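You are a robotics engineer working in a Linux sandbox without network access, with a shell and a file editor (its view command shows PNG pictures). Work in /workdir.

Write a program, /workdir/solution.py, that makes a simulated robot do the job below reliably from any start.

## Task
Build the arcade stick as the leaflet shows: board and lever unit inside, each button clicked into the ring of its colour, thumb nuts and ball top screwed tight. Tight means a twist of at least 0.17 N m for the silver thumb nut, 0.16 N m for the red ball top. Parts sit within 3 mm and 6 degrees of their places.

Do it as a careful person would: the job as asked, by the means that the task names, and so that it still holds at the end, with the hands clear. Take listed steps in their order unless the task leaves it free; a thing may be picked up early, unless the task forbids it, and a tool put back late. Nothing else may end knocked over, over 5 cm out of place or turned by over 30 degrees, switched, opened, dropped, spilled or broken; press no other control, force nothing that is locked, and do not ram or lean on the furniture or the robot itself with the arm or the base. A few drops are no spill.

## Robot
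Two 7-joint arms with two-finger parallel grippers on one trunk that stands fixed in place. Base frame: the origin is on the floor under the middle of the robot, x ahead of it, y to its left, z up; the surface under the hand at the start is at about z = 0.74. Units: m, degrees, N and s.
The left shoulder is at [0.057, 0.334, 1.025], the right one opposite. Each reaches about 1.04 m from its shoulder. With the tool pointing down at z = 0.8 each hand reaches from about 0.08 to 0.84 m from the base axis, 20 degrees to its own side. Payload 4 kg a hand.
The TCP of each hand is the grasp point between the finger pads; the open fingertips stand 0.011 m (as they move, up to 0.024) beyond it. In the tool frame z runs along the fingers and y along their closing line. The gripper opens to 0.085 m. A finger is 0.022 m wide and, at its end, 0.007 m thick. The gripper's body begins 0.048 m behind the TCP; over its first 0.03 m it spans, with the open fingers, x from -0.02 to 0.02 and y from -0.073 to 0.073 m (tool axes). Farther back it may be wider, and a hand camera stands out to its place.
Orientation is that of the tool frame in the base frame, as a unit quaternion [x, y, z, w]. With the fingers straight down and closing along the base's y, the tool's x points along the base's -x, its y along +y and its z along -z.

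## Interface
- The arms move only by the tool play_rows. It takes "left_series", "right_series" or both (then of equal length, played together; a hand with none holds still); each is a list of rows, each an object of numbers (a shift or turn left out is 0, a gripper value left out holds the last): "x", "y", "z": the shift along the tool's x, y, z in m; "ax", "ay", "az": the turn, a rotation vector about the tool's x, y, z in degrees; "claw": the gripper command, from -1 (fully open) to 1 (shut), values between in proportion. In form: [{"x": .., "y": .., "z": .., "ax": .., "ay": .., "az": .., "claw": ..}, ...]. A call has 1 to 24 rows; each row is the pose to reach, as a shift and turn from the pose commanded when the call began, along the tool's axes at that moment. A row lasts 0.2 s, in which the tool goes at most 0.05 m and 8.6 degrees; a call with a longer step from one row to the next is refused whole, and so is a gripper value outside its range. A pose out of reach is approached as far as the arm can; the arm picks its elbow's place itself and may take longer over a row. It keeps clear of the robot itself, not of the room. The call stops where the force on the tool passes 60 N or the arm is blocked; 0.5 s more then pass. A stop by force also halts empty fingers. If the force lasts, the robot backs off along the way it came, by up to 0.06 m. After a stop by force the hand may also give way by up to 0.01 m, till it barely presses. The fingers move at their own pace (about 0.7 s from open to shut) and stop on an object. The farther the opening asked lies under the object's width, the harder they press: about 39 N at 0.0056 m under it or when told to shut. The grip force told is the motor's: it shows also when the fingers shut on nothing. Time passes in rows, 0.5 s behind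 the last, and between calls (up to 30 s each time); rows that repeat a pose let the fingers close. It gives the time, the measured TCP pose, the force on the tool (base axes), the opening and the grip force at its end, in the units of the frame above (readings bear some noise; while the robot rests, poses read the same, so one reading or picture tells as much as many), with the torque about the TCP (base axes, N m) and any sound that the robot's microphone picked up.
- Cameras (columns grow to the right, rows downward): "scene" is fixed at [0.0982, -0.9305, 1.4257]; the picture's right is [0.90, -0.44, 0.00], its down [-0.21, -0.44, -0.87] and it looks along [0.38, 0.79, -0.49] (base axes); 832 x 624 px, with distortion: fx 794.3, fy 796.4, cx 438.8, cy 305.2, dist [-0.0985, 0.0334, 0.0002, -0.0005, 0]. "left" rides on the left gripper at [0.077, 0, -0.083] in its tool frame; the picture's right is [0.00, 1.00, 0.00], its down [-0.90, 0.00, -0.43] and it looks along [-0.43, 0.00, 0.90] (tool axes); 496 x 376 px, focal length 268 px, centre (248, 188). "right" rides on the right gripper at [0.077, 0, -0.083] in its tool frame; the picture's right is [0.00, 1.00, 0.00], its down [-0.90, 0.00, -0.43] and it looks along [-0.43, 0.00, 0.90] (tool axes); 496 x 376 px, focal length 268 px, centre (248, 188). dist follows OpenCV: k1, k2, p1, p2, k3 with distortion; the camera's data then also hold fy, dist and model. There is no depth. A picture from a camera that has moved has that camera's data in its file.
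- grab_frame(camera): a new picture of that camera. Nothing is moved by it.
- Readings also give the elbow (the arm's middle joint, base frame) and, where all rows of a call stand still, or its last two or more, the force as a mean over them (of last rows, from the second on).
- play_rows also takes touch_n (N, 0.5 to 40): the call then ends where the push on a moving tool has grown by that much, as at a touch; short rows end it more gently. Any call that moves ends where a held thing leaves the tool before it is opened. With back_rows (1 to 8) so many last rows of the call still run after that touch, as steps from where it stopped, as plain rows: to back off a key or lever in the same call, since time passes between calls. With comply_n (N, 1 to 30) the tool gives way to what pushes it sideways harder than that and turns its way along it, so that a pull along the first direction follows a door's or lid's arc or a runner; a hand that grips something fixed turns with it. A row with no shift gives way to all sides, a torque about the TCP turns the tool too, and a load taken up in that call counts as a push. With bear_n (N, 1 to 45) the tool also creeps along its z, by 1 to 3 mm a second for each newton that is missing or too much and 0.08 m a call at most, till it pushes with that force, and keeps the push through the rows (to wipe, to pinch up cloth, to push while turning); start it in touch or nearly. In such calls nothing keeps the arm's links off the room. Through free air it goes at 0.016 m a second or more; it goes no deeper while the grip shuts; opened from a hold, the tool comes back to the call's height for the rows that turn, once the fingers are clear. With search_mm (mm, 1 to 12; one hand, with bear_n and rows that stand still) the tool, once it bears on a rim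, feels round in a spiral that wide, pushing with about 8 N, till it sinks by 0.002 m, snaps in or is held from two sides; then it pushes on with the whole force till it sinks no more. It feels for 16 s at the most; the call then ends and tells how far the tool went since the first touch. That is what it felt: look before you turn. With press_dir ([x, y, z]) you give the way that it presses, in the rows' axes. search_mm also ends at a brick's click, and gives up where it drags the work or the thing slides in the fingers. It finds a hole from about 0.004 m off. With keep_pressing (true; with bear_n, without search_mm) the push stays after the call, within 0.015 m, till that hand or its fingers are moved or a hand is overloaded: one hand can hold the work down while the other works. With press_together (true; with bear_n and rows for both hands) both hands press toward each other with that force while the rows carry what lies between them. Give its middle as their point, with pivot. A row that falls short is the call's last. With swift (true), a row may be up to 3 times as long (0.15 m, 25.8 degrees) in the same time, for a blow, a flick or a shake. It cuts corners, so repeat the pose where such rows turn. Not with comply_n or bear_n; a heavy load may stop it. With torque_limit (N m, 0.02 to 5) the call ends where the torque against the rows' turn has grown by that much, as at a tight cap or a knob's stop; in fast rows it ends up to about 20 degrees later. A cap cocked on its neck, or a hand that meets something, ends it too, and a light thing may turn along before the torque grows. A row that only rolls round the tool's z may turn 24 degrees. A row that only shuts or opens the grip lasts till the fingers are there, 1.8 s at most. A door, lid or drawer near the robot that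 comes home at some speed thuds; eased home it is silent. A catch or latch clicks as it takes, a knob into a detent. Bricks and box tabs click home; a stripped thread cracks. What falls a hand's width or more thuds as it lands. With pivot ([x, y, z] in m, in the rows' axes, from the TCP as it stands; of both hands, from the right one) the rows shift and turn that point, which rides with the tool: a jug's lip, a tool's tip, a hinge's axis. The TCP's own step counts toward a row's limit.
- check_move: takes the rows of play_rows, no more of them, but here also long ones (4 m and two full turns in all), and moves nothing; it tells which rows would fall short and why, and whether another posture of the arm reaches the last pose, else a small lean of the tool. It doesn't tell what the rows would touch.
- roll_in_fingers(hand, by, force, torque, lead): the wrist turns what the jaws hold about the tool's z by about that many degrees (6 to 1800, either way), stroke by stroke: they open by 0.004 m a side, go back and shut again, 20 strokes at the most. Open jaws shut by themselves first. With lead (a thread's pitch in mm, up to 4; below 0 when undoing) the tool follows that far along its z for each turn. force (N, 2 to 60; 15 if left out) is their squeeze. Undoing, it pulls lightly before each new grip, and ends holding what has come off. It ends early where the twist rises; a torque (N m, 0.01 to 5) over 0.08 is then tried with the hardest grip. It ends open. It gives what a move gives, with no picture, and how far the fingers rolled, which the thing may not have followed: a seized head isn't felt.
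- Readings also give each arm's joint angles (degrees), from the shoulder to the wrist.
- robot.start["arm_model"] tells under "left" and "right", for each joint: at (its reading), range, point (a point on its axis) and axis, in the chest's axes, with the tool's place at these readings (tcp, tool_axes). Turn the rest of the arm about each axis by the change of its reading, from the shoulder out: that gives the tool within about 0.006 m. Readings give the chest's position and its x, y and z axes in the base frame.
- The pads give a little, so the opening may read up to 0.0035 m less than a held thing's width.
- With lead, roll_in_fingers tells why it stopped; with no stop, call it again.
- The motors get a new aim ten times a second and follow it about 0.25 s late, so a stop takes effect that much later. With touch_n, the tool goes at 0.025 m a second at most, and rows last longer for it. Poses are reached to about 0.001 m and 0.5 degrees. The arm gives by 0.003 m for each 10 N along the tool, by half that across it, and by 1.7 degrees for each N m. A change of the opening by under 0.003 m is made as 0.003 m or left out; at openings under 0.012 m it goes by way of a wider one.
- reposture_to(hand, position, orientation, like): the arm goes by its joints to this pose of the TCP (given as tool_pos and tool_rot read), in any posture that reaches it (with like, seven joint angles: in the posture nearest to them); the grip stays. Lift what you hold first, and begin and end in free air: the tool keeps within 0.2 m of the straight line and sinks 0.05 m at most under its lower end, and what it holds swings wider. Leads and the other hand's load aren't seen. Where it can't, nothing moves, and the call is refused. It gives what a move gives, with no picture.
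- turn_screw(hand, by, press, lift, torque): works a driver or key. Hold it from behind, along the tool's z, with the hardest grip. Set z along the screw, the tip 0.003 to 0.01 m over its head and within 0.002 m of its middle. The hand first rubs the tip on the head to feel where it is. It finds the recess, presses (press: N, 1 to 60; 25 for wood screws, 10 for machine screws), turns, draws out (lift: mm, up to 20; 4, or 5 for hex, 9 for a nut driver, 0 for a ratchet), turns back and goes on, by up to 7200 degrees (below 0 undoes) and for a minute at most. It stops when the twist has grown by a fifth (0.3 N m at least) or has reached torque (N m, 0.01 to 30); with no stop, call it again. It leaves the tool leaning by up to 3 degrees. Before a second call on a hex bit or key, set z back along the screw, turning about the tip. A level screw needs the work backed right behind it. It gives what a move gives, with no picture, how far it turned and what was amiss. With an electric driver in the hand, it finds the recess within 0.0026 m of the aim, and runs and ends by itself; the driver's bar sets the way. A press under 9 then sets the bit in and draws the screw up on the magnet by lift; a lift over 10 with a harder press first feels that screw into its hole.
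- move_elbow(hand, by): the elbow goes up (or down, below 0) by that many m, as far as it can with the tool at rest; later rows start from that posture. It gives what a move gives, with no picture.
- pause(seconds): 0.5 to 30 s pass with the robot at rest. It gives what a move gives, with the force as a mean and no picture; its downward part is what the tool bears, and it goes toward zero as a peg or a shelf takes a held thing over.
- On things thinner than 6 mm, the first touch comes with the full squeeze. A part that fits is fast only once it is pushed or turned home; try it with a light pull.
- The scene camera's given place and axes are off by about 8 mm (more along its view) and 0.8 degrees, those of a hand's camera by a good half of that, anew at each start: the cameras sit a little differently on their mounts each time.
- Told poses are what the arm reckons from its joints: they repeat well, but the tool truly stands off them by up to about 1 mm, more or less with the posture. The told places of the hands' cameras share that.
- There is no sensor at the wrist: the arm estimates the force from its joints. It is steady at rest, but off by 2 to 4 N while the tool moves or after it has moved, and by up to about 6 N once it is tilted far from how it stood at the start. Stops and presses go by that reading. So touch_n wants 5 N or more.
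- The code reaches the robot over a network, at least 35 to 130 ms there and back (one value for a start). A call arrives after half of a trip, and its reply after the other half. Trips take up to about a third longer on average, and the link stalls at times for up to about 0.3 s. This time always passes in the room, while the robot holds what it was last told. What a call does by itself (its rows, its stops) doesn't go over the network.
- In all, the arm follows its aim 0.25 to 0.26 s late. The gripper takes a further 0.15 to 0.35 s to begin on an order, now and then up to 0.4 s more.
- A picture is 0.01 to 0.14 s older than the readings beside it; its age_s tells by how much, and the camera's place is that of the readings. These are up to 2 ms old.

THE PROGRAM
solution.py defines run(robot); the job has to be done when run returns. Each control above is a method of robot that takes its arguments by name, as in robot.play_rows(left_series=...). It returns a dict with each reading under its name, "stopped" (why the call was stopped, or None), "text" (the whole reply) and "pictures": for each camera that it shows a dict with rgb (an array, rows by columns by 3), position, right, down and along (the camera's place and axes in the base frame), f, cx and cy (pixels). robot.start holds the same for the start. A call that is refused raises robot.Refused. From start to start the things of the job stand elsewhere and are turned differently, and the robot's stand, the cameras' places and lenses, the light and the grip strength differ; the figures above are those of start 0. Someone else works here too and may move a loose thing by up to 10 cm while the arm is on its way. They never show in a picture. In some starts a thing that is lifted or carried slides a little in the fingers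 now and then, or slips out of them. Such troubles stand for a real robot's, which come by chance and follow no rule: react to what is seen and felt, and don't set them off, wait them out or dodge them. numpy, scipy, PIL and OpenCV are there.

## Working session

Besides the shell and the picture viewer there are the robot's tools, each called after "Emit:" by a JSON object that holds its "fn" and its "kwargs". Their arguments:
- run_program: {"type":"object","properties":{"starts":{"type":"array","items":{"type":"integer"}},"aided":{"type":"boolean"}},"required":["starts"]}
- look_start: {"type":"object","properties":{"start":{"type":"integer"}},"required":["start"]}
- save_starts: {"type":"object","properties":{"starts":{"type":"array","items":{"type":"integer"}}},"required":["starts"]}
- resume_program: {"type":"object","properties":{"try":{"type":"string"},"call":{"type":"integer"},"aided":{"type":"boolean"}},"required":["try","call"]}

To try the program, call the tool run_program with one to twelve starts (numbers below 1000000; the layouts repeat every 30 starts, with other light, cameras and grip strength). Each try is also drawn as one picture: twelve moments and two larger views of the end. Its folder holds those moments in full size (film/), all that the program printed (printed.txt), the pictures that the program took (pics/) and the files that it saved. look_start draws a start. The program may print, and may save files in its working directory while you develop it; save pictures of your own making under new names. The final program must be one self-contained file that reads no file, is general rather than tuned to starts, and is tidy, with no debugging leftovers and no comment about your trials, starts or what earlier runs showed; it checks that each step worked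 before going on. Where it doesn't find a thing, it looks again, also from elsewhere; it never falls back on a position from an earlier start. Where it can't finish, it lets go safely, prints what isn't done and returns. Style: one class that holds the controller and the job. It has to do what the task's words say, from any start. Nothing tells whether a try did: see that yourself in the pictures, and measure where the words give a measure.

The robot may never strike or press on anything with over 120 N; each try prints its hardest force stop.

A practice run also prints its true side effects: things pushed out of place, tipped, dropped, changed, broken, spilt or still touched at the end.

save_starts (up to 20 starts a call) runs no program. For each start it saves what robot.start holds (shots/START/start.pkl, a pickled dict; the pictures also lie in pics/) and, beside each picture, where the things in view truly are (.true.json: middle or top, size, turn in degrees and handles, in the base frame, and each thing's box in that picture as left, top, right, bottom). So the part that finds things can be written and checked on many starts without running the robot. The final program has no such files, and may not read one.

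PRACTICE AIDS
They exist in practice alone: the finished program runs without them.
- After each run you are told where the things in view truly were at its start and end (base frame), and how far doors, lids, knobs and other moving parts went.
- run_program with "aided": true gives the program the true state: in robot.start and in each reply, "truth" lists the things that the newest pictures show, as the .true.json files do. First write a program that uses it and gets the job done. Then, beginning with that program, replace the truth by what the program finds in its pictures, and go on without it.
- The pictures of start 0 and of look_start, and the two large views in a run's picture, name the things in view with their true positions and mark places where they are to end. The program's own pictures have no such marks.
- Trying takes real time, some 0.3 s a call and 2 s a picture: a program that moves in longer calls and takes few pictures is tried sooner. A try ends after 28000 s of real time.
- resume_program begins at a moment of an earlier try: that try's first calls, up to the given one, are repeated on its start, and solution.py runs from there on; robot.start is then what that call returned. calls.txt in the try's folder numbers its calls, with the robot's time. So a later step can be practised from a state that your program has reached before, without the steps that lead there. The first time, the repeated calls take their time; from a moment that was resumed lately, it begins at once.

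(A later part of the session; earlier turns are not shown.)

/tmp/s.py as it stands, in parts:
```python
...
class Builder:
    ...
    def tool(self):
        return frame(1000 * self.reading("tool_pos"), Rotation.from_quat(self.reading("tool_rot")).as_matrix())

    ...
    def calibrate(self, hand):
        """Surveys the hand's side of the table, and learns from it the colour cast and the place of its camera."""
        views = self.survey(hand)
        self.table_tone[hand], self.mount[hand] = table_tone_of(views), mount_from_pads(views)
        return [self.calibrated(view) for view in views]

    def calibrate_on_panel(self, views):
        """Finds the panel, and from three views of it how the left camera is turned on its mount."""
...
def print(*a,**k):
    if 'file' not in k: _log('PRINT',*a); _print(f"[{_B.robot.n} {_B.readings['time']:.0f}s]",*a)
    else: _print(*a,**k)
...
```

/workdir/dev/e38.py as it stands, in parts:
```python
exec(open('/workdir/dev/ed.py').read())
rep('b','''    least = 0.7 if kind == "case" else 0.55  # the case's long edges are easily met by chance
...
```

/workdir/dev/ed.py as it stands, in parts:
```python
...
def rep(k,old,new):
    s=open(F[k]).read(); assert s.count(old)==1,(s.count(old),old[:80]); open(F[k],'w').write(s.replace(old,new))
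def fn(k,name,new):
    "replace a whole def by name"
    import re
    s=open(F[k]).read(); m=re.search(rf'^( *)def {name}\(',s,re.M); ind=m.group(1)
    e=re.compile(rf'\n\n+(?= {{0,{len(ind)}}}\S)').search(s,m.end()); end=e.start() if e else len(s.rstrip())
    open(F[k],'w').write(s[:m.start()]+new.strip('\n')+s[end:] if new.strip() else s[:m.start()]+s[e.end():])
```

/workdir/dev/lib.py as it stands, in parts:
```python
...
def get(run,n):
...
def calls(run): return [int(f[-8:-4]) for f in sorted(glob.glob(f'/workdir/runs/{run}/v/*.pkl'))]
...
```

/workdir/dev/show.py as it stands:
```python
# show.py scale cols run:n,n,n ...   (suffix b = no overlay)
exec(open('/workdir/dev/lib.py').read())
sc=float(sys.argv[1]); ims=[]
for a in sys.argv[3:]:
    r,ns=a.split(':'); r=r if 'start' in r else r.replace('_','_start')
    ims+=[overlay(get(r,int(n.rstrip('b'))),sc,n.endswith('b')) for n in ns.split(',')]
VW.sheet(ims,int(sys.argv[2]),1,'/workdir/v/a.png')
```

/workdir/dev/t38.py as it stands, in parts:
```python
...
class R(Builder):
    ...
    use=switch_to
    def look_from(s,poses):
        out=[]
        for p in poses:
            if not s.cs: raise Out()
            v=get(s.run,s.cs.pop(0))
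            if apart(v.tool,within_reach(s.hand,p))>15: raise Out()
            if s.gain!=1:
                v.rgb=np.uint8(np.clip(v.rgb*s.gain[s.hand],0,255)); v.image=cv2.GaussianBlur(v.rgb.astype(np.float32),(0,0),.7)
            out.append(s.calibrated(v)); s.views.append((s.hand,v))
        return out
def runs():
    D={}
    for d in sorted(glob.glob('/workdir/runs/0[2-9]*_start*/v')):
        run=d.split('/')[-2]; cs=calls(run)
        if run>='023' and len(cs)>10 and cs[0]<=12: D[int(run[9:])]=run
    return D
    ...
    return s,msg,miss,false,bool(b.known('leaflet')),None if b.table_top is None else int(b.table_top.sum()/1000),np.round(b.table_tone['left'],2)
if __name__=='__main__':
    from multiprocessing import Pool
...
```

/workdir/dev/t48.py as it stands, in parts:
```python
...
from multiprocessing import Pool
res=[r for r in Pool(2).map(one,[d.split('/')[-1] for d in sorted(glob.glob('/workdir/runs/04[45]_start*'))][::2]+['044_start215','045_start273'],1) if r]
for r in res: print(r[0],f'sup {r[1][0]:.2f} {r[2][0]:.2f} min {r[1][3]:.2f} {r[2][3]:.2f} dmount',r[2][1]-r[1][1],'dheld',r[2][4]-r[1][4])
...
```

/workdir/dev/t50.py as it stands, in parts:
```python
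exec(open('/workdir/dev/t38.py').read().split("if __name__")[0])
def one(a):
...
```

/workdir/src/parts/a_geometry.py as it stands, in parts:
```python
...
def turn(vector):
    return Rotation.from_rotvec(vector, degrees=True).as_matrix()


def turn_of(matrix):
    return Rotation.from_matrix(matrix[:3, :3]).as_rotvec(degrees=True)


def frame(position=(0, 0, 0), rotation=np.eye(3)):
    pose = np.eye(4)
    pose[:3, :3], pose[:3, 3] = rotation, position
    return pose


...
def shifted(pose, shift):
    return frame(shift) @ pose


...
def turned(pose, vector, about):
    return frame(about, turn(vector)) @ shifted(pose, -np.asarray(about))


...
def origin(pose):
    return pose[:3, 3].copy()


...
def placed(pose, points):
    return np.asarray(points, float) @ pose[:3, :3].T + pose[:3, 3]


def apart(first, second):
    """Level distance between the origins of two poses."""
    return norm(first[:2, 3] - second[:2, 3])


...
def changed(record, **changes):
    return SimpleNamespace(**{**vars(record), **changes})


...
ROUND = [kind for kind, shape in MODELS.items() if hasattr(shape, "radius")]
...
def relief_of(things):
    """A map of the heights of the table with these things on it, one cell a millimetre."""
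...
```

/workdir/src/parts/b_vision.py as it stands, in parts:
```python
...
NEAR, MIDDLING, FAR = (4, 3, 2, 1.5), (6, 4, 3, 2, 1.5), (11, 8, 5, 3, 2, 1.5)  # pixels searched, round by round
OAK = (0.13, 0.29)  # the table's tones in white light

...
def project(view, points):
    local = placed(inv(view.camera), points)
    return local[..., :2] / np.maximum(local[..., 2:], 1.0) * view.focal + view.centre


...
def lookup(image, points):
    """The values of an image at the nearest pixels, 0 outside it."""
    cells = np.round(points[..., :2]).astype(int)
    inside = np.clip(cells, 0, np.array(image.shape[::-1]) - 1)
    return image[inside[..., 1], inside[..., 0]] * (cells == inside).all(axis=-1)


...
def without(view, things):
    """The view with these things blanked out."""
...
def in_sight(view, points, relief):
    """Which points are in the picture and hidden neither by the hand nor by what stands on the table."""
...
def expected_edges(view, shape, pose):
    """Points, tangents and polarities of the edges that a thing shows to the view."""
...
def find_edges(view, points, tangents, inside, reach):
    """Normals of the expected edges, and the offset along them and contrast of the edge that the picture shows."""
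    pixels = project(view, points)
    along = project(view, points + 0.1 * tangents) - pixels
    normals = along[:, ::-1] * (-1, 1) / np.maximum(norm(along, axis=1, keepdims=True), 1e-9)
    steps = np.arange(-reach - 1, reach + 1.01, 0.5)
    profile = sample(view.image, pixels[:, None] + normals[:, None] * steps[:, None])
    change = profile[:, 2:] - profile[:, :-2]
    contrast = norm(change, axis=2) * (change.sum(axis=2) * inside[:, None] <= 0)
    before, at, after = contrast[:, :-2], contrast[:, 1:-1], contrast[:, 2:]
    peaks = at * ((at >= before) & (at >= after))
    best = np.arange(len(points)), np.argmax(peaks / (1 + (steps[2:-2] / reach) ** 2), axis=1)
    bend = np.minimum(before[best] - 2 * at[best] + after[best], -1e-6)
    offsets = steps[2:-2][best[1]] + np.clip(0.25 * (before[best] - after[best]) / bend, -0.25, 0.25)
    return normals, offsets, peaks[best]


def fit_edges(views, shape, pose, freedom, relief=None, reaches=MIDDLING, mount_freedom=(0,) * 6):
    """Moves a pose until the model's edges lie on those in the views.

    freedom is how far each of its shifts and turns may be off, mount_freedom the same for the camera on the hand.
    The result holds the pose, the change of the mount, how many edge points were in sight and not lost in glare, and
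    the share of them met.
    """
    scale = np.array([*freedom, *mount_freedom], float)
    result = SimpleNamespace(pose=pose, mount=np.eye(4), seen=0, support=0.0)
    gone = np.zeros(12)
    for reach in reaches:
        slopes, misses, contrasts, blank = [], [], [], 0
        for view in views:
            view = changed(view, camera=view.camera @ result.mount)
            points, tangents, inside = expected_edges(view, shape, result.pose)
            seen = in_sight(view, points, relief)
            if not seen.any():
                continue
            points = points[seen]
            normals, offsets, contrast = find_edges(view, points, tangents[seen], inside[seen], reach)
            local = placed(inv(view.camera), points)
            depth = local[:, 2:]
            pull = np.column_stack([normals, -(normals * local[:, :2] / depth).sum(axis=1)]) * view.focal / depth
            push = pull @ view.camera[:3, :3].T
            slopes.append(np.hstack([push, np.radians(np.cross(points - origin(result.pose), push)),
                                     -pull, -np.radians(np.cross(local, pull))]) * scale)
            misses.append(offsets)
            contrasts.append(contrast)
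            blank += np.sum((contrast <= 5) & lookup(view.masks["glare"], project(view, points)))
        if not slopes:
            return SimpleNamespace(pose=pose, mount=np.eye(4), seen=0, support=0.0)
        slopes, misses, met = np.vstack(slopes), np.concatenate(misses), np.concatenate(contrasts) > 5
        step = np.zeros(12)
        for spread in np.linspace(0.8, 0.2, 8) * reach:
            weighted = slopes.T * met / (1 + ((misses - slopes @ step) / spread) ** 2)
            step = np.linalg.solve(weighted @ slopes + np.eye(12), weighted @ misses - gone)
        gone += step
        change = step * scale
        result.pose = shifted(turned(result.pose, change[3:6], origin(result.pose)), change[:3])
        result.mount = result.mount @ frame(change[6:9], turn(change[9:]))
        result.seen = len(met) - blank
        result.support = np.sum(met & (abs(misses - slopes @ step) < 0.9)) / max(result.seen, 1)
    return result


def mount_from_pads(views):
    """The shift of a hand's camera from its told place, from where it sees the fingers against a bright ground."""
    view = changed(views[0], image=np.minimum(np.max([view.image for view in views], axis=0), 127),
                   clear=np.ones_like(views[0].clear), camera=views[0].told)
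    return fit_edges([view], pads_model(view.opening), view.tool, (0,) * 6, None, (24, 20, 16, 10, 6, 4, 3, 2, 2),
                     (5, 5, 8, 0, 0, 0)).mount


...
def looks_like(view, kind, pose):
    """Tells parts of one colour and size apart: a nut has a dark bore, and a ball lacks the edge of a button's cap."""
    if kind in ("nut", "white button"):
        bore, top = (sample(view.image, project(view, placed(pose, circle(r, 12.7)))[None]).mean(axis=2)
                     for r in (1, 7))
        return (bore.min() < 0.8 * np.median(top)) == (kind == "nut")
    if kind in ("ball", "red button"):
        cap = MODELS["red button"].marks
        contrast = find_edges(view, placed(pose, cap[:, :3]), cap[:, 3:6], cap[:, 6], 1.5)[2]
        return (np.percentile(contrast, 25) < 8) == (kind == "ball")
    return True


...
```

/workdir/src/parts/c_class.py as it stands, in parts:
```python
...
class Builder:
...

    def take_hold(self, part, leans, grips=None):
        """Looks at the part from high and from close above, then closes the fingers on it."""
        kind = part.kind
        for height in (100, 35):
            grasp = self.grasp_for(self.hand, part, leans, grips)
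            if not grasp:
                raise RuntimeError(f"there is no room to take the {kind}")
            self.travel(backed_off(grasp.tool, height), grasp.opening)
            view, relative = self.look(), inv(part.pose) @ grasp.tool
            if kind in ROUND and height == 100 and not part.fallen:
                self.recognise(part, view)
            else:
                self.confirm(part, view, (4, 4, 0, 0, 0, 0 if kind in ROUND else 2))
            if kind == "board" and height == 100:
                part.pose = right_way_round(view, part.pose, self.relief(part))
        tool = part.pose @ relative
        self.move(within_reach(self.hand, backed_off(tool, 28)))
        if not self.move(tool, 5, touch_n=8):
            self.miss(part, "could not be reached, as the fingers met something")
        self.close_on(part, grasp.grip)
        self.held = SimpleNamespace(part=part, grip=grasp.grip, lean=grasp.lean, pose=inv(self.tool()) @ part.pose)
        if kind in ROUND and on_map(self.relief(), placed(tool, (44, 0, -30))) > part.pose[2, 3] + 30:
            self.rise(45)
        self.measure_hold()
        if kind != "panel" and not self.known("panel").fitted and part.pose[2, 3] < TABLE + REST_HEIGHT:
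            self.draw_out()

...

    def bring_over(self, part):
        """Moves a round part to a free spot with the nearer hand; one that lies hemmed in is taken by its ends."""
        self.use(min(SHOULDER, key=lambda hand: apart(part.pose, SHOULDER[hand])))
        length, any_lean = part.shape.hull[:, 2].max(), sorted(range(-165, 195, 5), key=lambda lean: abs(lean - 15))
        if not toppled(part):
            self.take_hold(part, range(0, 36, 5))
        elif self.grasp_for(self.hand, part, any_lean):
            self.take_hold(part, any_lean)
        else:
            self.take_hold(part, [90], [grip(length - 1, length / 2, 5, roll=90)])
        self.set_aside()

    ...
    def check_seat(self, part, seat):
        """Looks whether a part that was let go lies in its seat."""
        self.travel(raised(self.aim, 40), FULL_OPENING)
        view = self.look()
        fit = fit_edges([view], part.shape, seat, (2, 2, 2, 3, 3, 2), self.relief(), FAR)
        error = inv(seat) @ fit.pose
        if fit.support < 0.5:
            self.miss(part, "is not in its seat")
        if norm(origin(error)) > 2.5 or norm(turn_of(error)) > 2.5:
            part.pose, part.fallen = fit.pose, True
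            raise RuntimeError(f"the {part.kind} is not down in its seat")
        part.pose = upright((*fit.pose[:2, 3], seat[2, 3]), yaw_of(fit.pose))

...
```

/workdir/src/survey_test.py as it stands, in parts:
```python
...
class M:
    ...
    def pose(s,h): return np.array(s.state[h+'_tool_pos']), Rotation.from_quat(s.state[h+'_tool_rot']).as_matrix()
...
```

```bash
cd /workdir; W=190 ./lg 047_273 60 230 'FIT|PRINT|STEP'; python dev/show.py 1.0 3 047_273:164,193,223,164b,193b,223b
```

```text
63 118s FIT insert/measure_hold d [0. -0.15 -0.13] r [0.07 0.18 0.19] at [17.94 18.24 25.48] yaw -179.93 n 78 sup 0.86
68 123s FIT check_seat d [-0.01 -0.01 0.25] r [-0.59 -1.42 -0.57] at [685.84 97.55 756.08] yaw -99.42 n 168 sup 0.67
68 123s STEP 1 lever case (-78, -8, 10.3) real 124
145 278s FIT take/confirm d [1.35 -0.45 0.] r [0. 0. -0.45] at [615.26 726.93 740.] yaw 25.74 n 96 sup 0.82
147 280s FIT take/confirm d [0.76 -0.69 0.] r [0. 0. 0.44] at [616.03 726.24 740.] yaw 26.18 n 123 sup 0.74
151 284s FIT take/measure_hold d [-0.81 0.28 0.33] r [-0.12 -0.21 -0.04] at [-0.1 0.64 48.43] yaw -89.98 n 114 sup 0.82
154 289s FIT insert/check_hold/measure_hold d [1.45 0.09 -1.93] r [-0.12 0.37 -0.09] at [1.35 0.73 46.5] yaw -90.07 n 107 sup 0.84
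154 289s FIT insert/confirm d [0.32 0.04 -0.02] r [0. 0. -0.08] at [679.55 147.16 740.8] yaw -98.74 n 99 sup 0.94
159 297s FIT insert/measure_hold d [0.72 -0.39 -0.37] r [0.17 0.05 0.03] at [2.07 0.34 46.13] yaw -90.04 n 111 sup 0.95
164 302s FIT check_seat d [2.18 -0.16 3.82] r [0.15 -0.53 0.05] at [685.69 225.32 754.92] yaw -98.72 n 134 sup 0.89
164 302s PRINT Trying again: the lever is not down in its seat.
174 323s FIT take/confirm d [-0.26 0.09 0.] r [-0. 0. 0.08] at [685.43 225.41 754.92] yaw -98.65 n 131 sup 0.79
176 325s FIT take/confirm d [0.18 -0.35 0.] r [0. -0. 0.2] at [685.6 225.06 754.92] yaw -98.44 n 138 sup 0.77
180 329s FIT take/measure_hold d [-1.09 0.38 2.29] r [-0.05 -0.15 0.13] at [-0.96 0.56 50.47] yaw -90.03 n 115 sup 0.93
183 331s FIT insert/check_hold/measure_hold d [-0.11 0.18 0.4] r [-0.21 -0.21 0.] at [-1.07 0.75 50.87] yaw -90.03 n 96 sup 0.93
183 331s FIT insert/confirm d [0.32 0.16 0.] r [0. 0. -0.09] at [679.88 147.32 740.81] yaw -98.83 n 108 sup 0.94
188 339s FIT insert/measure_hold d [-0.43 -0.43 0.16] r [0.04 0.01 0.] at [-1.5 0.31 51.03] yaw -90.03 n 115 sup 0.96
193 344s FIT check_seat d [1.9 -0.08 4.07] r [0.06 -1.26 -0.18] at [685.85 225.55 755.18] yaw -99.02 n 134 sup 0.82
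193 344s PRINT Trying again: the lever is not down in its seat.
204 366s FIT take/confirm d [0.03 0.31 0.] r [-0. 0. -0.14] at [685.88 225.86 755.18] yaw -99.16 n 132 sup 0.81
206 368s FIT take/confirm d [0.69 -0.49 0.] r [-0. 0. 0.24] at [686.57 225.37 755.18] yaw -98.92 n 140 sup 0.66
210 372s FIT take/measure_hold d [-1.89 0.52 2.34] r [-0.05 -0.62 0.] at [-1.71 0.43 50.38] yaw -90.14 n 115 sup 0.88
213 374s FIT insert/check_hold/measure_hold d [-0.58 0.45 0.72] r [-0.31 -0. -0.01] at [-2.29 0.88 51.1] yaw -90.15 n 107 sup 0.92
213 374s FIT insert/confirm d [0.03 -0.04 -0.01] r [0. 0. 0.02] at [679.9 147.28 740.79] yaw -98.81 n 114 sup 0.96
218 382s FIT insert/measure_hold d [-0.29 -0.31 -0.13] r [-0.03 -0.45 -0.06] at [-2.58 0.58 50.97] yaw -90.20 n 115 sup 0.95
223 387s FIT check_seat d [1.87 0.18 4.01] r [0.14 -1.65 -0.28] at [685.82 225.77 755.1] yaw -99.04 n 131 sup 0.84
223 387s PRINT Trying again: the lever is not down in its seat.
```

View /workdir/v/a.png

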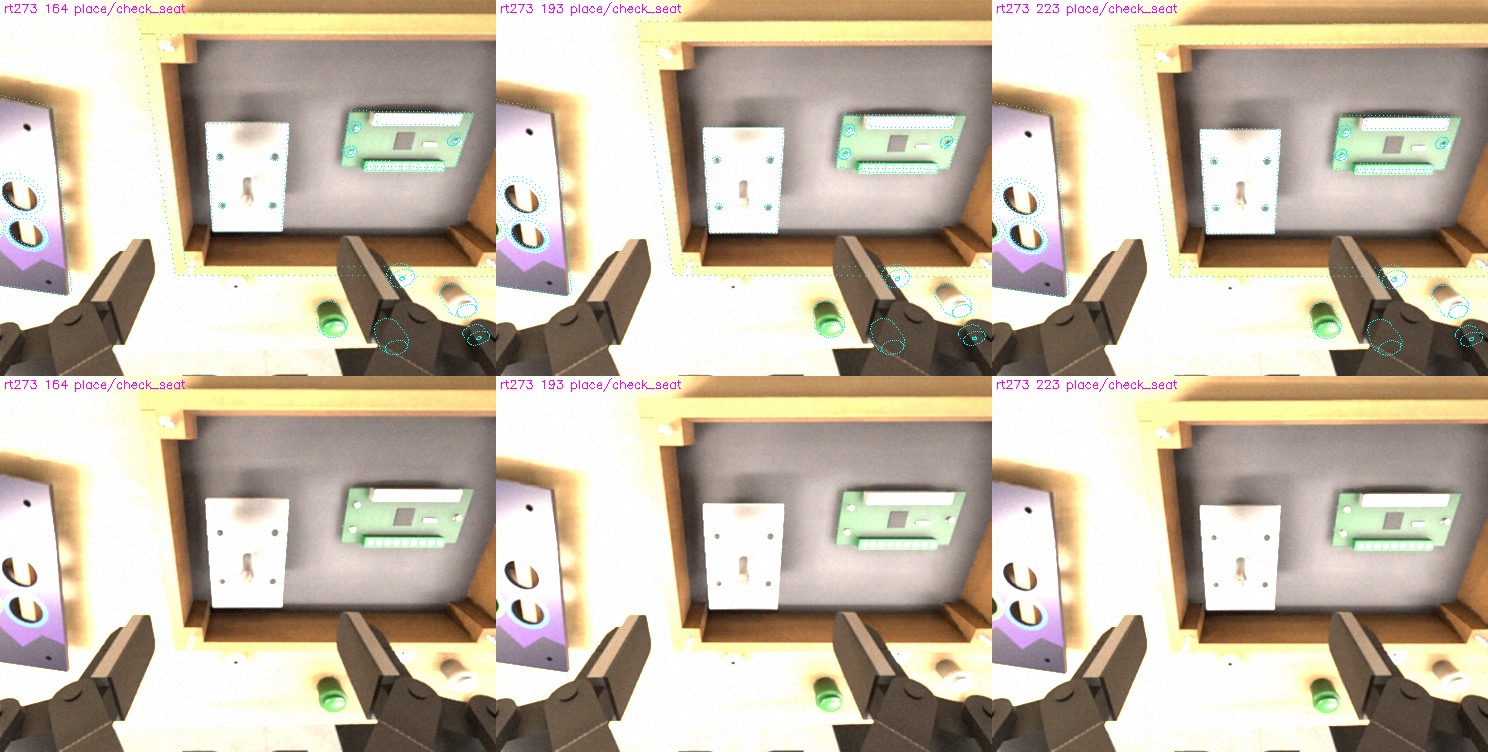

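```bash
cd /workdir && cp -r src/parts src/parts_047 && cat > dev/e39.py <<'E'
exec(open('/workdir/dev/ed.py').read())
rep('b','''"""Normals of the expected edges, and the offset along them and contrast of the edge that the picture shows."""''','''"""Normals of the expected edges, and along them the offset and signed contrast of the edges in the picture."""''')
rep('b','''    return normals, offsets, peaks[best]
''','''    return normals, offsets, np.copysign(peaks[best], change[:, 1:-1][best].sum(axis=1))
''')
fn('b','fit_edges','''
def fit_edges(views, shape, pose, freedom, relief=None, reaches=MIDDLING, mount_freedom=(0,) * 6):
    """Moves a pose until the model's edges lie on those in the views.

    freedom is how far each of its shifts and turns may be off, mount_freedom the same for the camera on the hand.
    The result holds the pose, the change of the mount, how many edge points were in sight and not lost in glare, and
    the share of them met.
    """
    scale = np.array([*freedom, *mount_freedom, BLOOM], float)
    result = SimpleNamespace(pose=pose, mount=np.eye(4), seen=0, support=0.0)
    gone = np.zeros_like(scale)
    for reach in reaches:
        slopes, misses, met, blank = [], [], [], 0
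        for view in views:
            view = changed(view, camera=view.camera @ result.mount)
            points, tangents, inside = expected_edges(view, shape, result.pose)
            seen = in_sight(view, points, relief)
            if not seen.any():
                continue
            points = points[seen]
            normals, offsets, contrast = find_edges(view, points, tangents[seen], inside[seen], reach)
            local = placed(inv(view.camera), points)
            depth = local[:, 2:]
            pull = np.column_stack([normals, -(normals * local[:, :2] / depth).sum(axis=1)]) * view.focal / depth
            push = pull @ view.camera[:3, :3].T
            slopes.append(np.column_stack([push, np.radians(np.cross(points - origin(result.pose), push)),
                                           -pull, -np.radians(np.cross(local, pull)), np.sign(contrast)]) * scale)
            misses.append(offsets - slopes[-1][:, 12] * gone[12])
            met.append(abs(contrast) > 5)
            blank += np.sum(~met[-1] & lookup(view.masks["glare"], project(view, points)))
        if not slopes:
            return SimpleNamespace(pose=pose, mount=np.eye(4), seen=0, support=0.0)
        slopes, misses, met = np.vstack(slopes), np.concatenate(misses), np.concatenate(met)
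        step = np.zeros_like(scale)
        for spread in np.linspace(0.8, 0.2, 8) * reach:
            weighted = slopes.T * met / (1 + ((misses - slopes @ step) / spread) ** 2)
            step = np.linalg.solve(weighted @ slopes + np.eye(len(scale)), weighted @ misses - gone)
        gone += step
        change = step * scale
        result.pose = shifted(turned(result.pose, change[3:6], origin(result.pose)), change[:3])
        result.mount = result.mount @ frame(change[6:9], turn(change[9:12]))
        result.seen = len(met) - blank
        result.support = np.sum(met & (abs(misses - slopes @ step) < 0.9)) / max(result.seen, 1)
    return result
''')
rep('b','np.percentile(contrast, 25)','np.percentile(abs(contrast), 25)')
rep('b','''OAK = (0.13''','''BLOOM = 0.3  # pixels by which what is bright may spread into what is dark
OAK = (0.13''')
E
python dev/e39.py; cat > dev/t51.py <<'E'
# refit all logged close views with the old and the new fit_edges
exec(open('/workdir/dev/t38.py').read().split("if __name__")[0])
OLD={}; exec(open('/workdir/src/parts_047/a_geometry.py').read()+open('/workdir/src/parts_047/b_vision.py').read(),OLD); NEW=fit_edges
def one(run):
    global fit_edges
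    out=[]
    for tag,fit_edges in (('old',OLD['fit_edges']),('new',NEW)):
        b=R(run,1)
        try: b.calibrate('right'); l=b.calibrate('left'); m0=b.mount['left']; b.calibrate_on_panel(l)
        except Out: return []
        for k,m in (('pads',m0),('left',b.mount['left']),('right',b.mount['right'])): out.append((run,0,tag,'mount '+k,np.r_[origin(m),turn_of(m),b.things[0].quality]))
        for n in calls(run)[11:]:
            v=get(run,n)
            if 'bring_over' in v.stack or 'look_from' in v.stack: continue
            v.camera=v.told@b.mount['left']; rel=lambda p=None:relief_of([t for t in v.things if t is not p and not(v.held and t is v.held.part)])
            name=lambda k:'button' if 'button' in k and 'white' not in k else k
            def add(k,f,p): out.append((run,n,tag,k,np.r_[origin(f.pose)-origin(p),turn_of(f.pose@inv(p)),f.support]))
            if v.held:
                k=v.held.part.kind; fr,re=((2,2,0,0,0,0),NEAR) if k in ROUND else ((2,1,1,1,3,1),MIDDLING)
                if 'take' in v.stack: add('hold '+name(k),fit_edges([changed(v,camera=inv(v.tool)@v.camera)],v.held.part.shape,v.held.pose,fr,None,re),v.held.pose)
                if 'check_hold' in v.stack and k!='panel':
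                    base=[t for t in v.things if t.kind=='panel' and t.fitted] or [t for t in v.things if t.kind=='case']; p=base[0]
                    add('base '+p.kind,fit_edges([without(v,[changed(v.held.part,pose=v.tool@v.held.pose)])],p.shape,p.pose,(2,2,.3,0,0,.5),rel(),FAR),p.pose)
            elif 'check_seat' in v.stack:
                p=min([t for t in v.things if t.kind in('board','lever','panel') and not t.fitted],key=lambda t:apart(t.pose,v.tool))
                add('seat '+p.kind,fit_edges([v],p.shape,p.pose,(2,2,2,3,3,2),rel(),FAR),p.pose)
            elif v.stack.endswith('take') or v.stack.endswith('take_hold'):
                p=min([t for t in v.things if not t.fitted and t.kind not in('rest','spool')],key=lambda t:apart(t.pose,v.tool)); s=p.kind in ROUND
                if v.tool[2,3]-p.pose[2,3]<100: add('take '+name(p.kind),fit_edges([v],p.shape,p.pose,(4,4,0,0,0,0 if s else 2),rel(p if s else None),NEAR if s else FAR),p.pose)
    return out
from multiprocessing import Pool
RS=[d.split('/')[-1] for d in sorted(glob.glob('/workdir/runs/04[45]_start*')) if d[-3:] not in('215','273')][::2]+['047_start215','047_start273']
res=sum(Pool(2).map(one,RS,1),[]); pickle.dump(res,open('/tmp/t51.pkl','wb'))
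for k in sorted({r[3] for r in res}):
    A={t:np.array([r[4] for r in res if r[3]==k and r[2]==t and r[0][:3]!='047']) for t in('old','new')}
    print(f'{k:18}',*(f"| m {A[t][:,:3].mean(0)} s {A[t][:,:3].std(0)} r {norm(A[t][:,3:6],axis=1).max():.1f} sup {A[t][:,6].mean():.2f} {A[t][:,6].min():.2f}" for t in A),f"dmax {abs(A['new']-A['old'])[:,:3].max():.2f}")
for r in res:
    if r[0][:3]=='047' and r[3][:4] in('seat','moun') and r[1]<200: print(*r)
E
time OMP_NUM_THREADS=1 python dev/t51.py
```

```text
base case          | m [0.13 0.   0.06] s [0.26 0.39 0.15] r 0.1 sup 0.89 0.77 | m [ 0.   -0.05 -0.06] s [0.2  0.32 0.12] r 0.1 sup 0.91 0.80 dmax 0.46
base panel         | m [-0.    0.01  0.02] s [0.22 0.26 0.21] r 0.2 sup 0.92 0.75 | m [ 0.02  0.03 -0.01] s [0.22 0.25 0.21] r 0.3 sup 0.96 0.85 dmax 0.34
hold ball          | m [0.12 0.18 0.  ] s [0.48 0.44 0.  ] r 0.0 sup 0.79 0.57 | m [0.47 0.17 0.  ] s [0.36 0.41 0.  ] r 0.0 sup 0.75 0.55 dmax 0.92
hold board         | m [ 0.07  0.03 -0.32] s [0.25 0.3  0.19] r 0.9 sup 0.81 0.67 | m [-0.06  0.04  0.03] s [0.24 0.29 0.16] r 0.9 sup 0.81 0.66 dmax 0.67
hold button        | m [-0.09  0.09  0.  ] s [0.32 0.52 0.  ] r 0.0 sup 0.82 0.60 | m [0.04 0.09 0.  ] s [0.31 0.51 0.  ] r 0.0 sup 0.84 0.62 dmax 0.33
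hold cover         | m [0.   0.19 0.  ] s [0.17 0.52 0.  ] r 0.0 sup 0.99 0.90 | m [0.12 0.21 0.  ] s [0.2  0.54 0.  ] r 0.0 sup 0.99 0.89 dmax 0.24
hold lever         | m [-0.41 -0.04  0.18] s [0.47 0.36 0.18] r 0.7 sup 0.91 0.88 | m [-0.46 -0.02  0.45] s [0.44 0.36 0.17] r 0.7 sup 0.92 0.87 dmax 0.44
hold nut           | m [-0.01  0.09  0.  ] s [0.29 0.68 0.  ] r 0.0 sup 0.94 0.67 | m [0.14 0.11 0.  ] s [0.28 0.69 0.  ] r 0.0 sup 0.98 0.92 dmax 0.34
hold panel         | m [-0.01  0.02 -0.18] s [0.17 0.38 0.24] r 0.2 sup 0.80 0.69 | m [-0.07  0.05 -0.06] s [0.19 0.38 0.25] r 0.2 sup 0.98 0.96 dmax 0.26
hold washer        | m [ 0.09 -0.12  0.  ] s [0.37 0.45 0.  ] r 0.0 sup 0.89 0.79 | m [ 0.2  -0.11  0.  ] s [0.38 0.43 0.  ] r 0.0 sup 0.90 0.82 dmax 0.21
hold white button  | m [-0.07  0.22  0.  ] s [0.26 0.83 0.  ] r 0.0 sup 0.82 0.62 | m [0.03 0.22 0.  ] s [0.28 0.83 0.  ] r 0.0 sup 0.83 0.68 dmax 0.28
mount left         | m [ 0.26  1.24 -0.05] s [2.89 2.28 3.61] r 0.8 sup 0.94 0.85 | m [0.3  1.24 0.3 ] s [2.88 2.31 3.59] r 0.7 sup 0.96 0.93 dmax 0.53
mount pads         | m [0.34 1.48 0.76] s [2.63 2.49 3.6 ] r 0.0 sup 0.94 0.85 | m [0.34 1.48 0.78] s [2.63 2.47 3.62] r 0.0 sup 0.96 0.93 dmax 0.16
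mount right        | m [-0.28  0.91 -0.58] s [2.91 3.94 6.48] r 0.0 sup 0.94 0.85 | m [-0.28  0.9  -0.54] s [2.91 3.93 6.48] r 0.0 sup 0.96 0.93 dmax 0.13
seat board         | m [ 0.01 -0.25  0.15] s [0.4  0.47 0.29] r 1.9 sup 0.88 0.72 | m [ 0.01 -0.19 -0.29] s [0.42 0.63 0.16] r 2.3 sup 0.89 0.73 dmax 1.11
seat lever         | m [0.39 0.06 0.46] s [0.31 0.19 0.51] r 0.6 sup 1.00 0.97 | m [ 0.23  0.06 -0.06] s [0.35 0.18 0.19] r 0.5 sup 1.00 0.96 dmax 1.06
seat panel         | m [0.2  0.07 0.14] s [0.29 0.24 0.22] r 0.2 sup 0.94 0.84 | m [0.18 0.09 0.27] s [0.3  0.23 0.22] r 0.2 sup 1.00 0.99 dmax 0.20
take ball          | m [0.03 0.03 0.  ] s [0.31 0.25 0.  ] r 0.0 sup 0.98 0.91 | m [0.03 0.   0.  ] s [0.32 0.26 0.  ] r 0.0 sup 0.99 0.95 dmax 0.13
take board         | m [-0.03 -0.46  0.  ] s [0.26 1.92 0.  ] r 1.8 sup 0.90 0.14 | m [-0.04 -0.46  0.  ] s [0.18 1.88 0.  ] r 1.9 sup 0.89 0.15 dmax 0.29
take button        | m [ 0.04 -0.03  0.  ] s [0.22 0.26 0.  ] r 0.0 sup 0.79 0.61 | m [ 0.04 -0.03  0.  ] s [0.23 0.28 0.  ] r 0.0 sup 0.80 0.61 dmax 0.29
take cover         | m [ 0.13 -0.04  0.  ] s [0.19 0.42 0.  ] r 0.0 sup 0.99 0.86 | m [ 0.18 -0.05  0.  ] s [0.19 0.44 0.  ] r 0.0 sup 0.99 0.90 dmax 0.19
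take lever         | m [ 0.17 -0.04  0.  ] s [0.26 0.24 0.  ] r 0.2 sup 0.91 0.82 | m [ 0.19 -0.02  0.  ] s [0.26 0.2  0.  ] r 0.2 sup 0.92 0.82 dmax 0.16
take nut           | m [-0.02 -0.09  0.  ] s [0.33 0.39 0.  ] r 0.0 sup 0.87 0.07 | m [-0.   -0.07  0.  ] s [0.33 0.42 0.  ] r 0.0 sup 0.91 0.07 dmax 0.32
take panel         | m [ 0.02 -0.01  0.  ] s [0.16 0.15 0.  ] r 0.1 sup 0.86 0.71 | m [-0.01  0.03  0.  ] s [0.15 0.17 0.  ] r 0.1 sup 0.99 0.98 dmax 0.17
take washer        | m [-0.03 -0.    0.  ] s [0.23 0.2  0.  ] r 0.0 sup 0.93 0.86 | m [ 0.01 -0.04  0.  ] s [0.23 0.23 0.  ] r 0.0 sup 0.93 0.80 dmax 0.13
take white button  | m [0.2 0.  0. ] s [0.66 0.23 0.  ] r 0.0 sup 0.77 0.07 | m [ 0.21 -0.01  0.  ] s [0.65 0.23 0.  ] r 0.0 sup 0.77 0.09 dmax 0.22
047_start215 0 old mount pads [-1.63  1.03  5.97  0.    0.    0.    0.67]
047_start215 0 old mount left [-1.91  1.23  3.29  0.12 -0.07 -0.2   0.67]
047_start215 0 old mount right [ 2.58 -1.31  2.78  0.    0.    0.    0.67]
047_start215 46 old seat board [ 0.48  0.68  0.08 -0.03 -0.2   0.1   0.61]
047_start215 68 old seat lever [ 0.28  0.1   2.24  0.81  0.1  -0.16  0.89]
047_start215 89 old seat panel [-0.05 -0.47 -0.    0.08 -0.   -0.18  0.6 ]
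047_start215 0 new mount pads [ 0.63  2.9  11.81  0.    0.    0.    0.96]
047_start215 0 new mount left [-1.78  1.27  4.11  0.18 -0.12 -0.16  0.96]
047_start215 0 new mount right [ 2.58 -1.33  2.8   0.    0.    0.    0.96]
047_start215 46 new seat board [ 0.87  0.66  0.38 -0.25  0.03  0.28  0.77]
047_start215 68 new seat lever [-0.4   0.11  0.18  0.71  0.19 -0.22  1.  ]
047_start215 89 new seat panel [-0.05 -0.35  0.17 -0.    0.02 -0.22  0.99]
047_start273 0 old mount pads [ 1.42  0.5  -3.93  0.    0.    0.    0.57]
047_start273 0 old mount left [ 1.74  1.81 -7.37  0.66  0.05  0.    0.57]
047_start273 0 old mount right [ -2.39   3.91 -11.31   0.     0.     0.     0.57]
047_start273 68 old seat board [-0.01 -0.01  0.25 -0.59 -1.42 -0.57  0.67]
047_start273 164 old seat lever [ 2.18 -0.16  3.82  0.15 -0.53  0.05  0.89]
047_start273 193 old seat lever [ 1.9  -0.08  4.07  0.06 -1.26 -0.18  0.82]
047_start273 0 new mount pads [ 1.42  0.5  -3.92  0.    0.    0.    0.91]
047_start273 0 new mount left [ 1.8   0.68 -5.98  0.55  0.03  0.19  0.91]
047_start273 0 new mount right [ -2.39   3.83 -11.25   0.     0.     0.     0.91]
047_start273 68 new seat board [-0.15  0.41 -0.33  0.55 -0.1  -0.47  0.88]
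047_start273 164 new seat lever [ 1.49 -0.22  0.38 -0.03 -0.43 -0.12  0.96]
047_start273 193 new seat lever [ 1.14 -0.01  0.34 -0.01 -1.18 -0.33  0.99]
real	2m59.570s
user	5m33.827s
sys	0m1.470s
```

```bash
cd /workdir && cat > dev/t52.py <<'E'
exec(open('/workdir/dev/t38.py').read().split("if __name__")[0])
OLD={}; exec(open('/workdir/src/parts_047/a_geometry.py').read()+open('/workdir/src/parts_047/b_vision.py').read(),OLD)
def one(a):
    s,run=a; cs=calls(run); out=[]
    for h,ns in (('right',cs[:3]),('left',cs[3:8])):
        V=[get(run,n) for n in ns]; out.append([s,h=='left',*origin(OLD['mount_from_pads'](V)),*origin(mount_from_pads(V))])
    return out
from multiprocessing import Pool
A=np.array(sum(Pool(2).map(one,list(runs().items()),1),[])); d=norm(A[:,2:5]-A[:,5:],axis=1); print(A[np.argsort(-d)[:6]],np.median(d))
E
OMP_NUM_THREADS=1 python dev/t52.py; cat > dev/e40.py <<'E'
exec(open('/workdir/dev/ed.py').read())
rep('b','''    scale = np.array([*freedom, *mount_freedom, BLOOM], float)
    result = SimpleNamespace(pose=pose, mount=np.eye(4), seen=0, support=0.0)
    gone = np.zeros_like(scale)
    for reach in reaches:
''','''    result = SimpleNamespace(pose=pose, mount=np.eye(4), seen=0, support=0.0)
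    gone = np.zeros(13)
    for reach in reaches:
        scale = np.array([*freedom, *mount_freedom, BLOOM * (reach in NEAR)])
''')
rep('c','norm(turn_of(error)) > 2.5','norm(turn_of(error)) > 3.5')
E
python dev/e40.py; OMP_NUM_THREADS=1 python dev/t52.py;  OMP_NUM_THREADS=1 python dev/t51.py | grep -E 'seat|ball|mount|base' | grep -v ' old '
```

```text
[[215.     1.    -1.63   1.03   5.97   0.63   2.9   11.81]
 [255.     1.    -0.09  -2.16   4.24  -0.04  -0.06  -0.08]
 [241.     0.     0.15  -9.27  -2.39  -0.06  -6.93  -1.57]
 [130.     0.     1.56  -1.04  -4.24   1.63  -0.74  -4.1 ]
 [233.     1.     0.95   3.48  -1.35   0.95   3.76  -1.34]
 [100.     0.     0.75  -1.75  -6.21   0.75  -1.49  -6.28]] 0.05026163518934845
[[241.     0.     0.15  -9.27  -2.39  -0.06  -6.93  -1.57]
 [ 38.     1.    -1.69   1.44  -3.61  -1.65   1.98  -3.49]
 [130.     0.     1.56  -1.04  -4.24   1.63  -0.78  -4.11]
 [232.     0.     1.39  -0.14  -5.06   1.35   0.14  -4.93]
 [252.     0.     3.35   8.02 -11.32   3.34   7.8  -11.15]
 [233.     1.     0.95   3.48  -1.35   0.95   3.74  -1.33]] 0.04402468455907632
base case          | m [0.13 0.   0.06] s [0.26 0.39 0.15] r 0.1 sup 0.89 0.77 | m [ 0.   -0.05 -0.06] s [0.2  0.32 0.12] r 0.1 sup 0.91 0.80 dmax 0.46
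base panel         | m [-0.    0.01  0.02] s [0.22 0.26 0.21] r 0.2 sup 0.92 0.75 | m [ 0.02  0.03 -0.01] s [0.22 0.25 0.21] r 0.3 sup 0.96 0.84 dmax 0.34
hold ball          | m [0.12 0.18 0.  ] s [0.48 0.44 0.  ] r 0.0 sup 0.79 0.57 | m [0.44 0.19 0.  ] s [0.36 0.4  0.  ] r 0.0 sup 0.72 0.55 dmax 0.88
mount left         | m [ 0.26  1.24 -0.05] s [2.89 2.28 3.61] r 0.8 sup 0.94 0.85 | m [0.3  1.24 0.3 ] s [2.88 2.31 3.59] r 0.7 sup 0.96 0.93 dmax 0.53
mount pads         | m [0.34 1.48 0.76] s [2.63 2.49 3.6 ] r 0.0 sup 0.94 0.85 | m [0.34 1.49 0.77] s [2.63 2.45 3.61] r 0.0 sup 0.96 0.93 dmax 0.24
mount right        | m [-0.28  0.91 -0.58] s [2.91 3.94 6.48] r 0.0 sup 0.94 0.85 | m [-0.28  0.89 -0.54] s [2.91 3.9  6.47] r 0.0 sup 0.96 0.93 dmax 0.22
seat board         | m [ 0.01 -0.25  0.15] s [0.4  0.47 0.29] r 1.9 sup 0.88 0.72 | m [ 0.02 -0.2  -0.29] s [0.42 0.63 0.18] r 2.3 sup 0.89 0.76 dmax 1.12
seat lever         | m [0.39 0.06 0.46] s [0.31 0.19 0.51] r 0.6 sup 1.00 0.97 | m [ 0.23  0.07 -0.06] s [0.35 0.18 0.19] r 0.5 sup 1.00 0.97 dmax 1.07
seat panel         | m [0.2  0.07 0.14] s [0.29 0.24 0.22] r 0.2 sup 0.94 0.84 | m [0.18 0.09 0.27] s [0.3  0.23 0.22] r 0.2 sup 1.00 0.99 dmax 0.20
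take ball          | m [0.03 0.03 0.  ] s [0.31 0.25 0.  ] r 0.0 sup 0.98 0.91 | m [0.03 0.   0.  ] s [0.32 0.27 0.  ] r 0.0 sup 0.99 0.95 dmax 0.13
047_start215 0 new mount pads [-1.63  1.03  5.94  0.    0.    0.    0.97]
047_start215 0 new mount left [-1.78  1.26  4.11  0.18 -0.11 -0.16  0.97]
047_start215 0 new mount right [ 2.58 -1.34  2.8   0.    0.    0.    0.97]
047_start215 46 new seat board [ 0.74  1.25 -0.87  0.44  0.06 -0.    0.88]
047_start215 68 new seat lever [-0.39  0.11  0.2   0.72  0.19 -0.22  0.99]
047_start215 89 new seat panel [-0.05 -0.35  0.17 -0.    0.02 -0.22  0.99]
047_start273 0 new mount pads [ 1.42  0.5  -3.92  0.    0.    0.    0.91]
047_start273 0 new mount left [ 1.8   0.69 -5.97  0.55  0.03  0.19  0.91]
047_start273 0 new mount right [ -2.39   3.76 -11.22   0.     0.     0.     0.91]
047_start273 68 new seat board [ 0.07  0.44  0.84  1.85 -0.63 -0.53  0.75]
047_start273 164 new seat lever [ 1.49 -0.21  0.38 -0.01 -0.43 -0.12  0.96]
047_start273 193 new seat lever [ 1.13 -0.    0.32 -0.01 -1.18 -0.33  0.98]
```

```bash
cd /workdir && cat > dev/t53.py <<'E'
exec(open('/workdir/dev/t38.py').read().split("if __name__")[0])
import re
OLD={}; exec(open('/workdir/src/parts_047/a_geometry.py').read()+open('/workdir/src/parts_047/b_vision.py').read(),OLD)
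A=[]
for f in sorted(glob.glob('/workdir/runs/0[34]*_start*/log.txt')):
    run=f.split('/')[-2]; m=re.search(r'^(\d+) .*FIT \S*check_seat',open(f).read(),re.M)
    if not m: continue
    v=get(run,int(m.group(1))); p=[t for t in v.things if t.kind=='board']
    if not p or p[0].fitted or apart(p[0].pose,v.tool)>40: continue
    p=p[0]; r=[int(run[:3]),int(run[9:])]
    for fe in (OLD['fit_edges'],fit_edges):
        fit=fe([v],p.shape,p.pose,(2,2,2,3,3,2),relief_of(v.things),FAR); e=inv(p.pose)@fit.pose; r+=[norm(origin(e)),norm(turn_of(e)),fit.support]
    A.append(r+[*origin(e),*turn_of(e)])
A=np.array(A); print(len(A)); print(A[np.argsort(-A[:,5])[:6]]); print(A[np.argsort(-A[:,6])[:4]]); print(np.percentile(A[:,2:],[5,50,95],axis=0))
E
python dev/t53.py; ./mk.sh dev ""
```

```text
66
[[ 44.   215.     1.     0.47   0.68   1.71   0.9    0.86  -1.57  -0.22  -0.64  -0.09   0.86   0.25]
 [ 47.   215.     0.84   0.23   0.61   1.49   0.87   0.85  -1.25   0.58  -0.56   0.09   0.87   0.02]
 [ 40.   211.     1.44   1.04   0.9    1.45   0.98   0.91   1.32   0.4   -0.45   0.85  -0.49   0.01]
 [ 43.   215.     1.03   1.61   0.72   1.34   0.82   0.87  -1.27   0.18  -0.41   0.35   0.74  -0.01]
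 [ 42.   230.     1.24   0.9    0.76   1.26   0.53   0.86  -1.13  -0.45  -0.33  -0.2    0.47  -0.15]
 [ 40.   218.     1.04   1.4    0.78   1.2    1.68   0.8   -0.96   0.53   0.47   0.     1.68  -0.01]]
[[ 45.   265.     0.85   1.94   0.72   0.52   2.95   0.78  -0.44  -0.17   0.2    2.81   0.9   -0.12]
 [ 30.    39.     0.91   2.69   0.87   1.06   2.36   0.89  -0.91  -0.14   0.53  -0.06  -2.36   0.12]
 [ 42.   231.     0.16   1.58   0.91   0.07   1.92   0.91   0.02  -0.07  -0.01   1.89  -0.26  -0.15]
 [ 40.   218.     1.04   1.4    0.78   1.2    1.68   0.8   -0.96   0.53   0.47   0.     1.68  -0.01]]
[[ 0.26  0.21  0.72  0.23  0.26  0.83 -1.09 -0.52 -0.56 -0.26 -0.86 -0.34]
 [ 0.71  0.64  0.89  0.71  0.78  0.9   0.02  0.15 -0.08  0.36  0.14 -0.01]
 [ 1.22  1.63  0.94  1.32  1.67  0.94  0.85  0.57  0.47  1.31  0.86  0.3 ]]
1472 solution.py
```

Emit:
{"fn": "run_program", "kwargs": {"starts": [273,215], "aided": true}}

```text
start 273: the program ran to its end; ended at 1236 s after 602 calls; force stops 0; side effects: none; picture: runs/048_start273/film.png
truly, at the start (base frame, m): arcade stick case middle [0.68, 0.147, 0.774], turned -99.0 degrees; encoder board middle [0.645, 0.35, 0.745], turned 5.0 degrees; lever unit middle [0.615, 0.727, 0.78], turned 26.0 degrees; top panel middle [0.694, 0.474, 0.764], turned -111.0 degrees; shaft cover middle [0.435, -0.091, 0.754], turned 98.0 degrees; dust washer middle [0.714, -0.065, 0.754], turned -106.0 degrees; silver thumb nut middle [0.653, -0.077, 0.746], turned -34.0 degrees; silver thumb nut middle [0.549, 0.259, 0.746], turned -17.0 degrees; silver thumb nut middle [0.426, -0.014, 0.746], turned -105.0 degrees; silver thumb nut middle [0.535, 0.084, 0.746], turned -113.0 degrees; red arcade button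 middle [0.475, -0.155, 0.755], turned -81.0 degrees; yellow arcade button middle [0.795, -0.182, 0.755], turned -117.0 degrees; green arcade button middle [0.486, 0.16, 0.755], turned -168.0 degrees; blue arcade button middle [0.518, -0.27, 0.755], turned -76.0 degrees; red arcade button middle [0.446, 0.092, 0.755], turned 155.0 degrees; yellow arcade button middle [0.49, -0.054, 0.755], turned 49.0 degrees
truly, at the end (base frame, m): arcade stick case middle [0.642, 0.164, 0.774], turned -99.0 degrees; encoder board middle [0.649, 0.114, 0.76], turned -99.0 degrees; lever unit middle [0.646, 0.242, 0.79], turned 81.0 degrees; top panel middle [0.642, 0.165, 0.794], turned -99.0 degrees; shaft cover middle [0.435, -0.091, 0.754], turned 98.0 degrees; dust washer middle [0.714, -0.065, 0.754], turned -106.0 degrees; silver thumb nut middle [0.546, 0.054, 0.803], turned -76.0 degrees; silver thumb nut middle [0.548, 0.259, 0.746], turned -17.0 degrees; silver thumb nut middle [0.738, 0.273, 0.803], turned -104.0 degrees; silver thumb nut middle [0.7, 0.03, 0.803], turned -39.0 degrees; red arcade button middle [0.475, -0.155, 0.755], turned -81.0 degrees; yellow arcade button middle [0.795, -0.182, 0.755], turned -117.0 degrees; green arcade button middle [0.486, 0.16, 0.755], turned -168.0 degrees; blue arcade button middle [0.518, -0.27, 0.755], turned -76.0 degrees; red arcade button middle [0.446, 0.092, 0.755], turned 155.0 degrees; yellow arcade button middle [0.49, -0.054, 0.755], turned 49.0 degrees
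[329 653s] Trying again: the nut is not where it was.
[352 711s] Trying again: the nut is not where it was.
[379 773s] Trying again: the nut is not where it was.
[598 1226s] Stopped: no nut is to be seen. Not done: nut, white button, white button, red button, yellow button, green button, blue button, red button, yellow button, green button, blue button, cover, washer, ball.

start 215: the program ran to its end; ended at 1790 s after 972 calls; force stops 0; side effects: none; picture: runs/048_start215/film.png
truly, at the start (base frame, m): arcade stick case middle [0.696, 0.186, 0.774], turned -95.0 degrees; encoder board middle [0.55, 0.423, 0.745], turned 86.0 degrees; lever unit middle [0.514, 0.548, 0.78], turned 174.0 degrees; top panel middle [0.713, 0.529, 0.764], turned -91.0 degrees; shaft cover middle [0.87, -0.095, 0.754], turned -147.0 degrees; dust washer middle [0.804, -0.024, 0.754], turned -117.0 degrees; silver thumb nut middle [0.554, 0.208, 0.746], turned 20.0 degrees; silver thumb nut middle [0.554, 0.259, 0.746], turned -83.0 degrees; silver thumb nut middle [0.527, 0.319, 0.746], turned -113.0 degrees; silver thumb nut middle [0.475, 0.276, 0.746], turned -148.0 degrees; red arcade button middle [0.466, -0.136, 0.755], turned -94.0 degrees; yellow arcade button middle [0.505, -0.029, 0.755], turned -93.0 degrees; green arcade button middle [0.492, -0.262, 0.755], turned 57.0 degrees; blue arcade button middle [0.697, -0.153, 0.755], turned 2.0 degrees; red arcade button middle [0.707, -0.039, 0.755], turned -162.0 degrees; yellow arcade button middle [0.531, -0.118, 0.755], turned 151.0 degrees
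truly, at the end (base frame, m): arcade stick case middle [0.656, 0.199, 0.774], turned -95.0 degrees; top panel middle [0.655, 0.2, 0.794], turned -95.0 degrees; shaft cover middle [0.655, 0.278, 0.806], turned 138.0 degrees; dust washer middle [0.655, 0.278, 0.798], turned -84.0 degrees; silver thumb nut middle [0.567, 0.084, 0.803], turned 23.0 degrees; silver thumb nut middle [0.589, 0.329, 0.803], turned 68.0 degrees; silver thumb nut middle [0.722, 0.07, 0.803], turned -97.0 degrees; silver thumb nut middle [0.745, 0.315, 0.803], turned 169.0 degrees; red arcade button middle [0.662, 0.208, 0.792], turned -59.0 degrees; yellow arcade button middle [0.672, 0.168, 0.792], turned -64.0 degrees; green arcade button middle [0.669, 0.129, 0.792], turned 141.0 degrees; blue arcade button middle [0.661, 0.09, 0.792], turned 79.0 degrees; red arcade button middle [0.623, 0.211, 0.792], turned -174.0 degrees; yellow arcade button middle [0.633, 0.171, 0.792], turned 161.0 degrees; green arcade button middle [0.63, 0.132, 0.792], turned -24.0 degrees; blue arcade button middle [0.622, 0.094, 0.792], turned 140.0 degrees
[503 927s] Trying again: the blue button slipped out of the fingers.
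[524 978s] Trying again: the blue button is not where it was.
[726 1322s] Trying again: the blue button had fallen and was set down anew.
[763 1403s] Trying again: the blue button had fallen and was set down anew.
[867 1588s] Trying again: the panel does not take the cover.
[968 1782s] The arcade stick is built.
```

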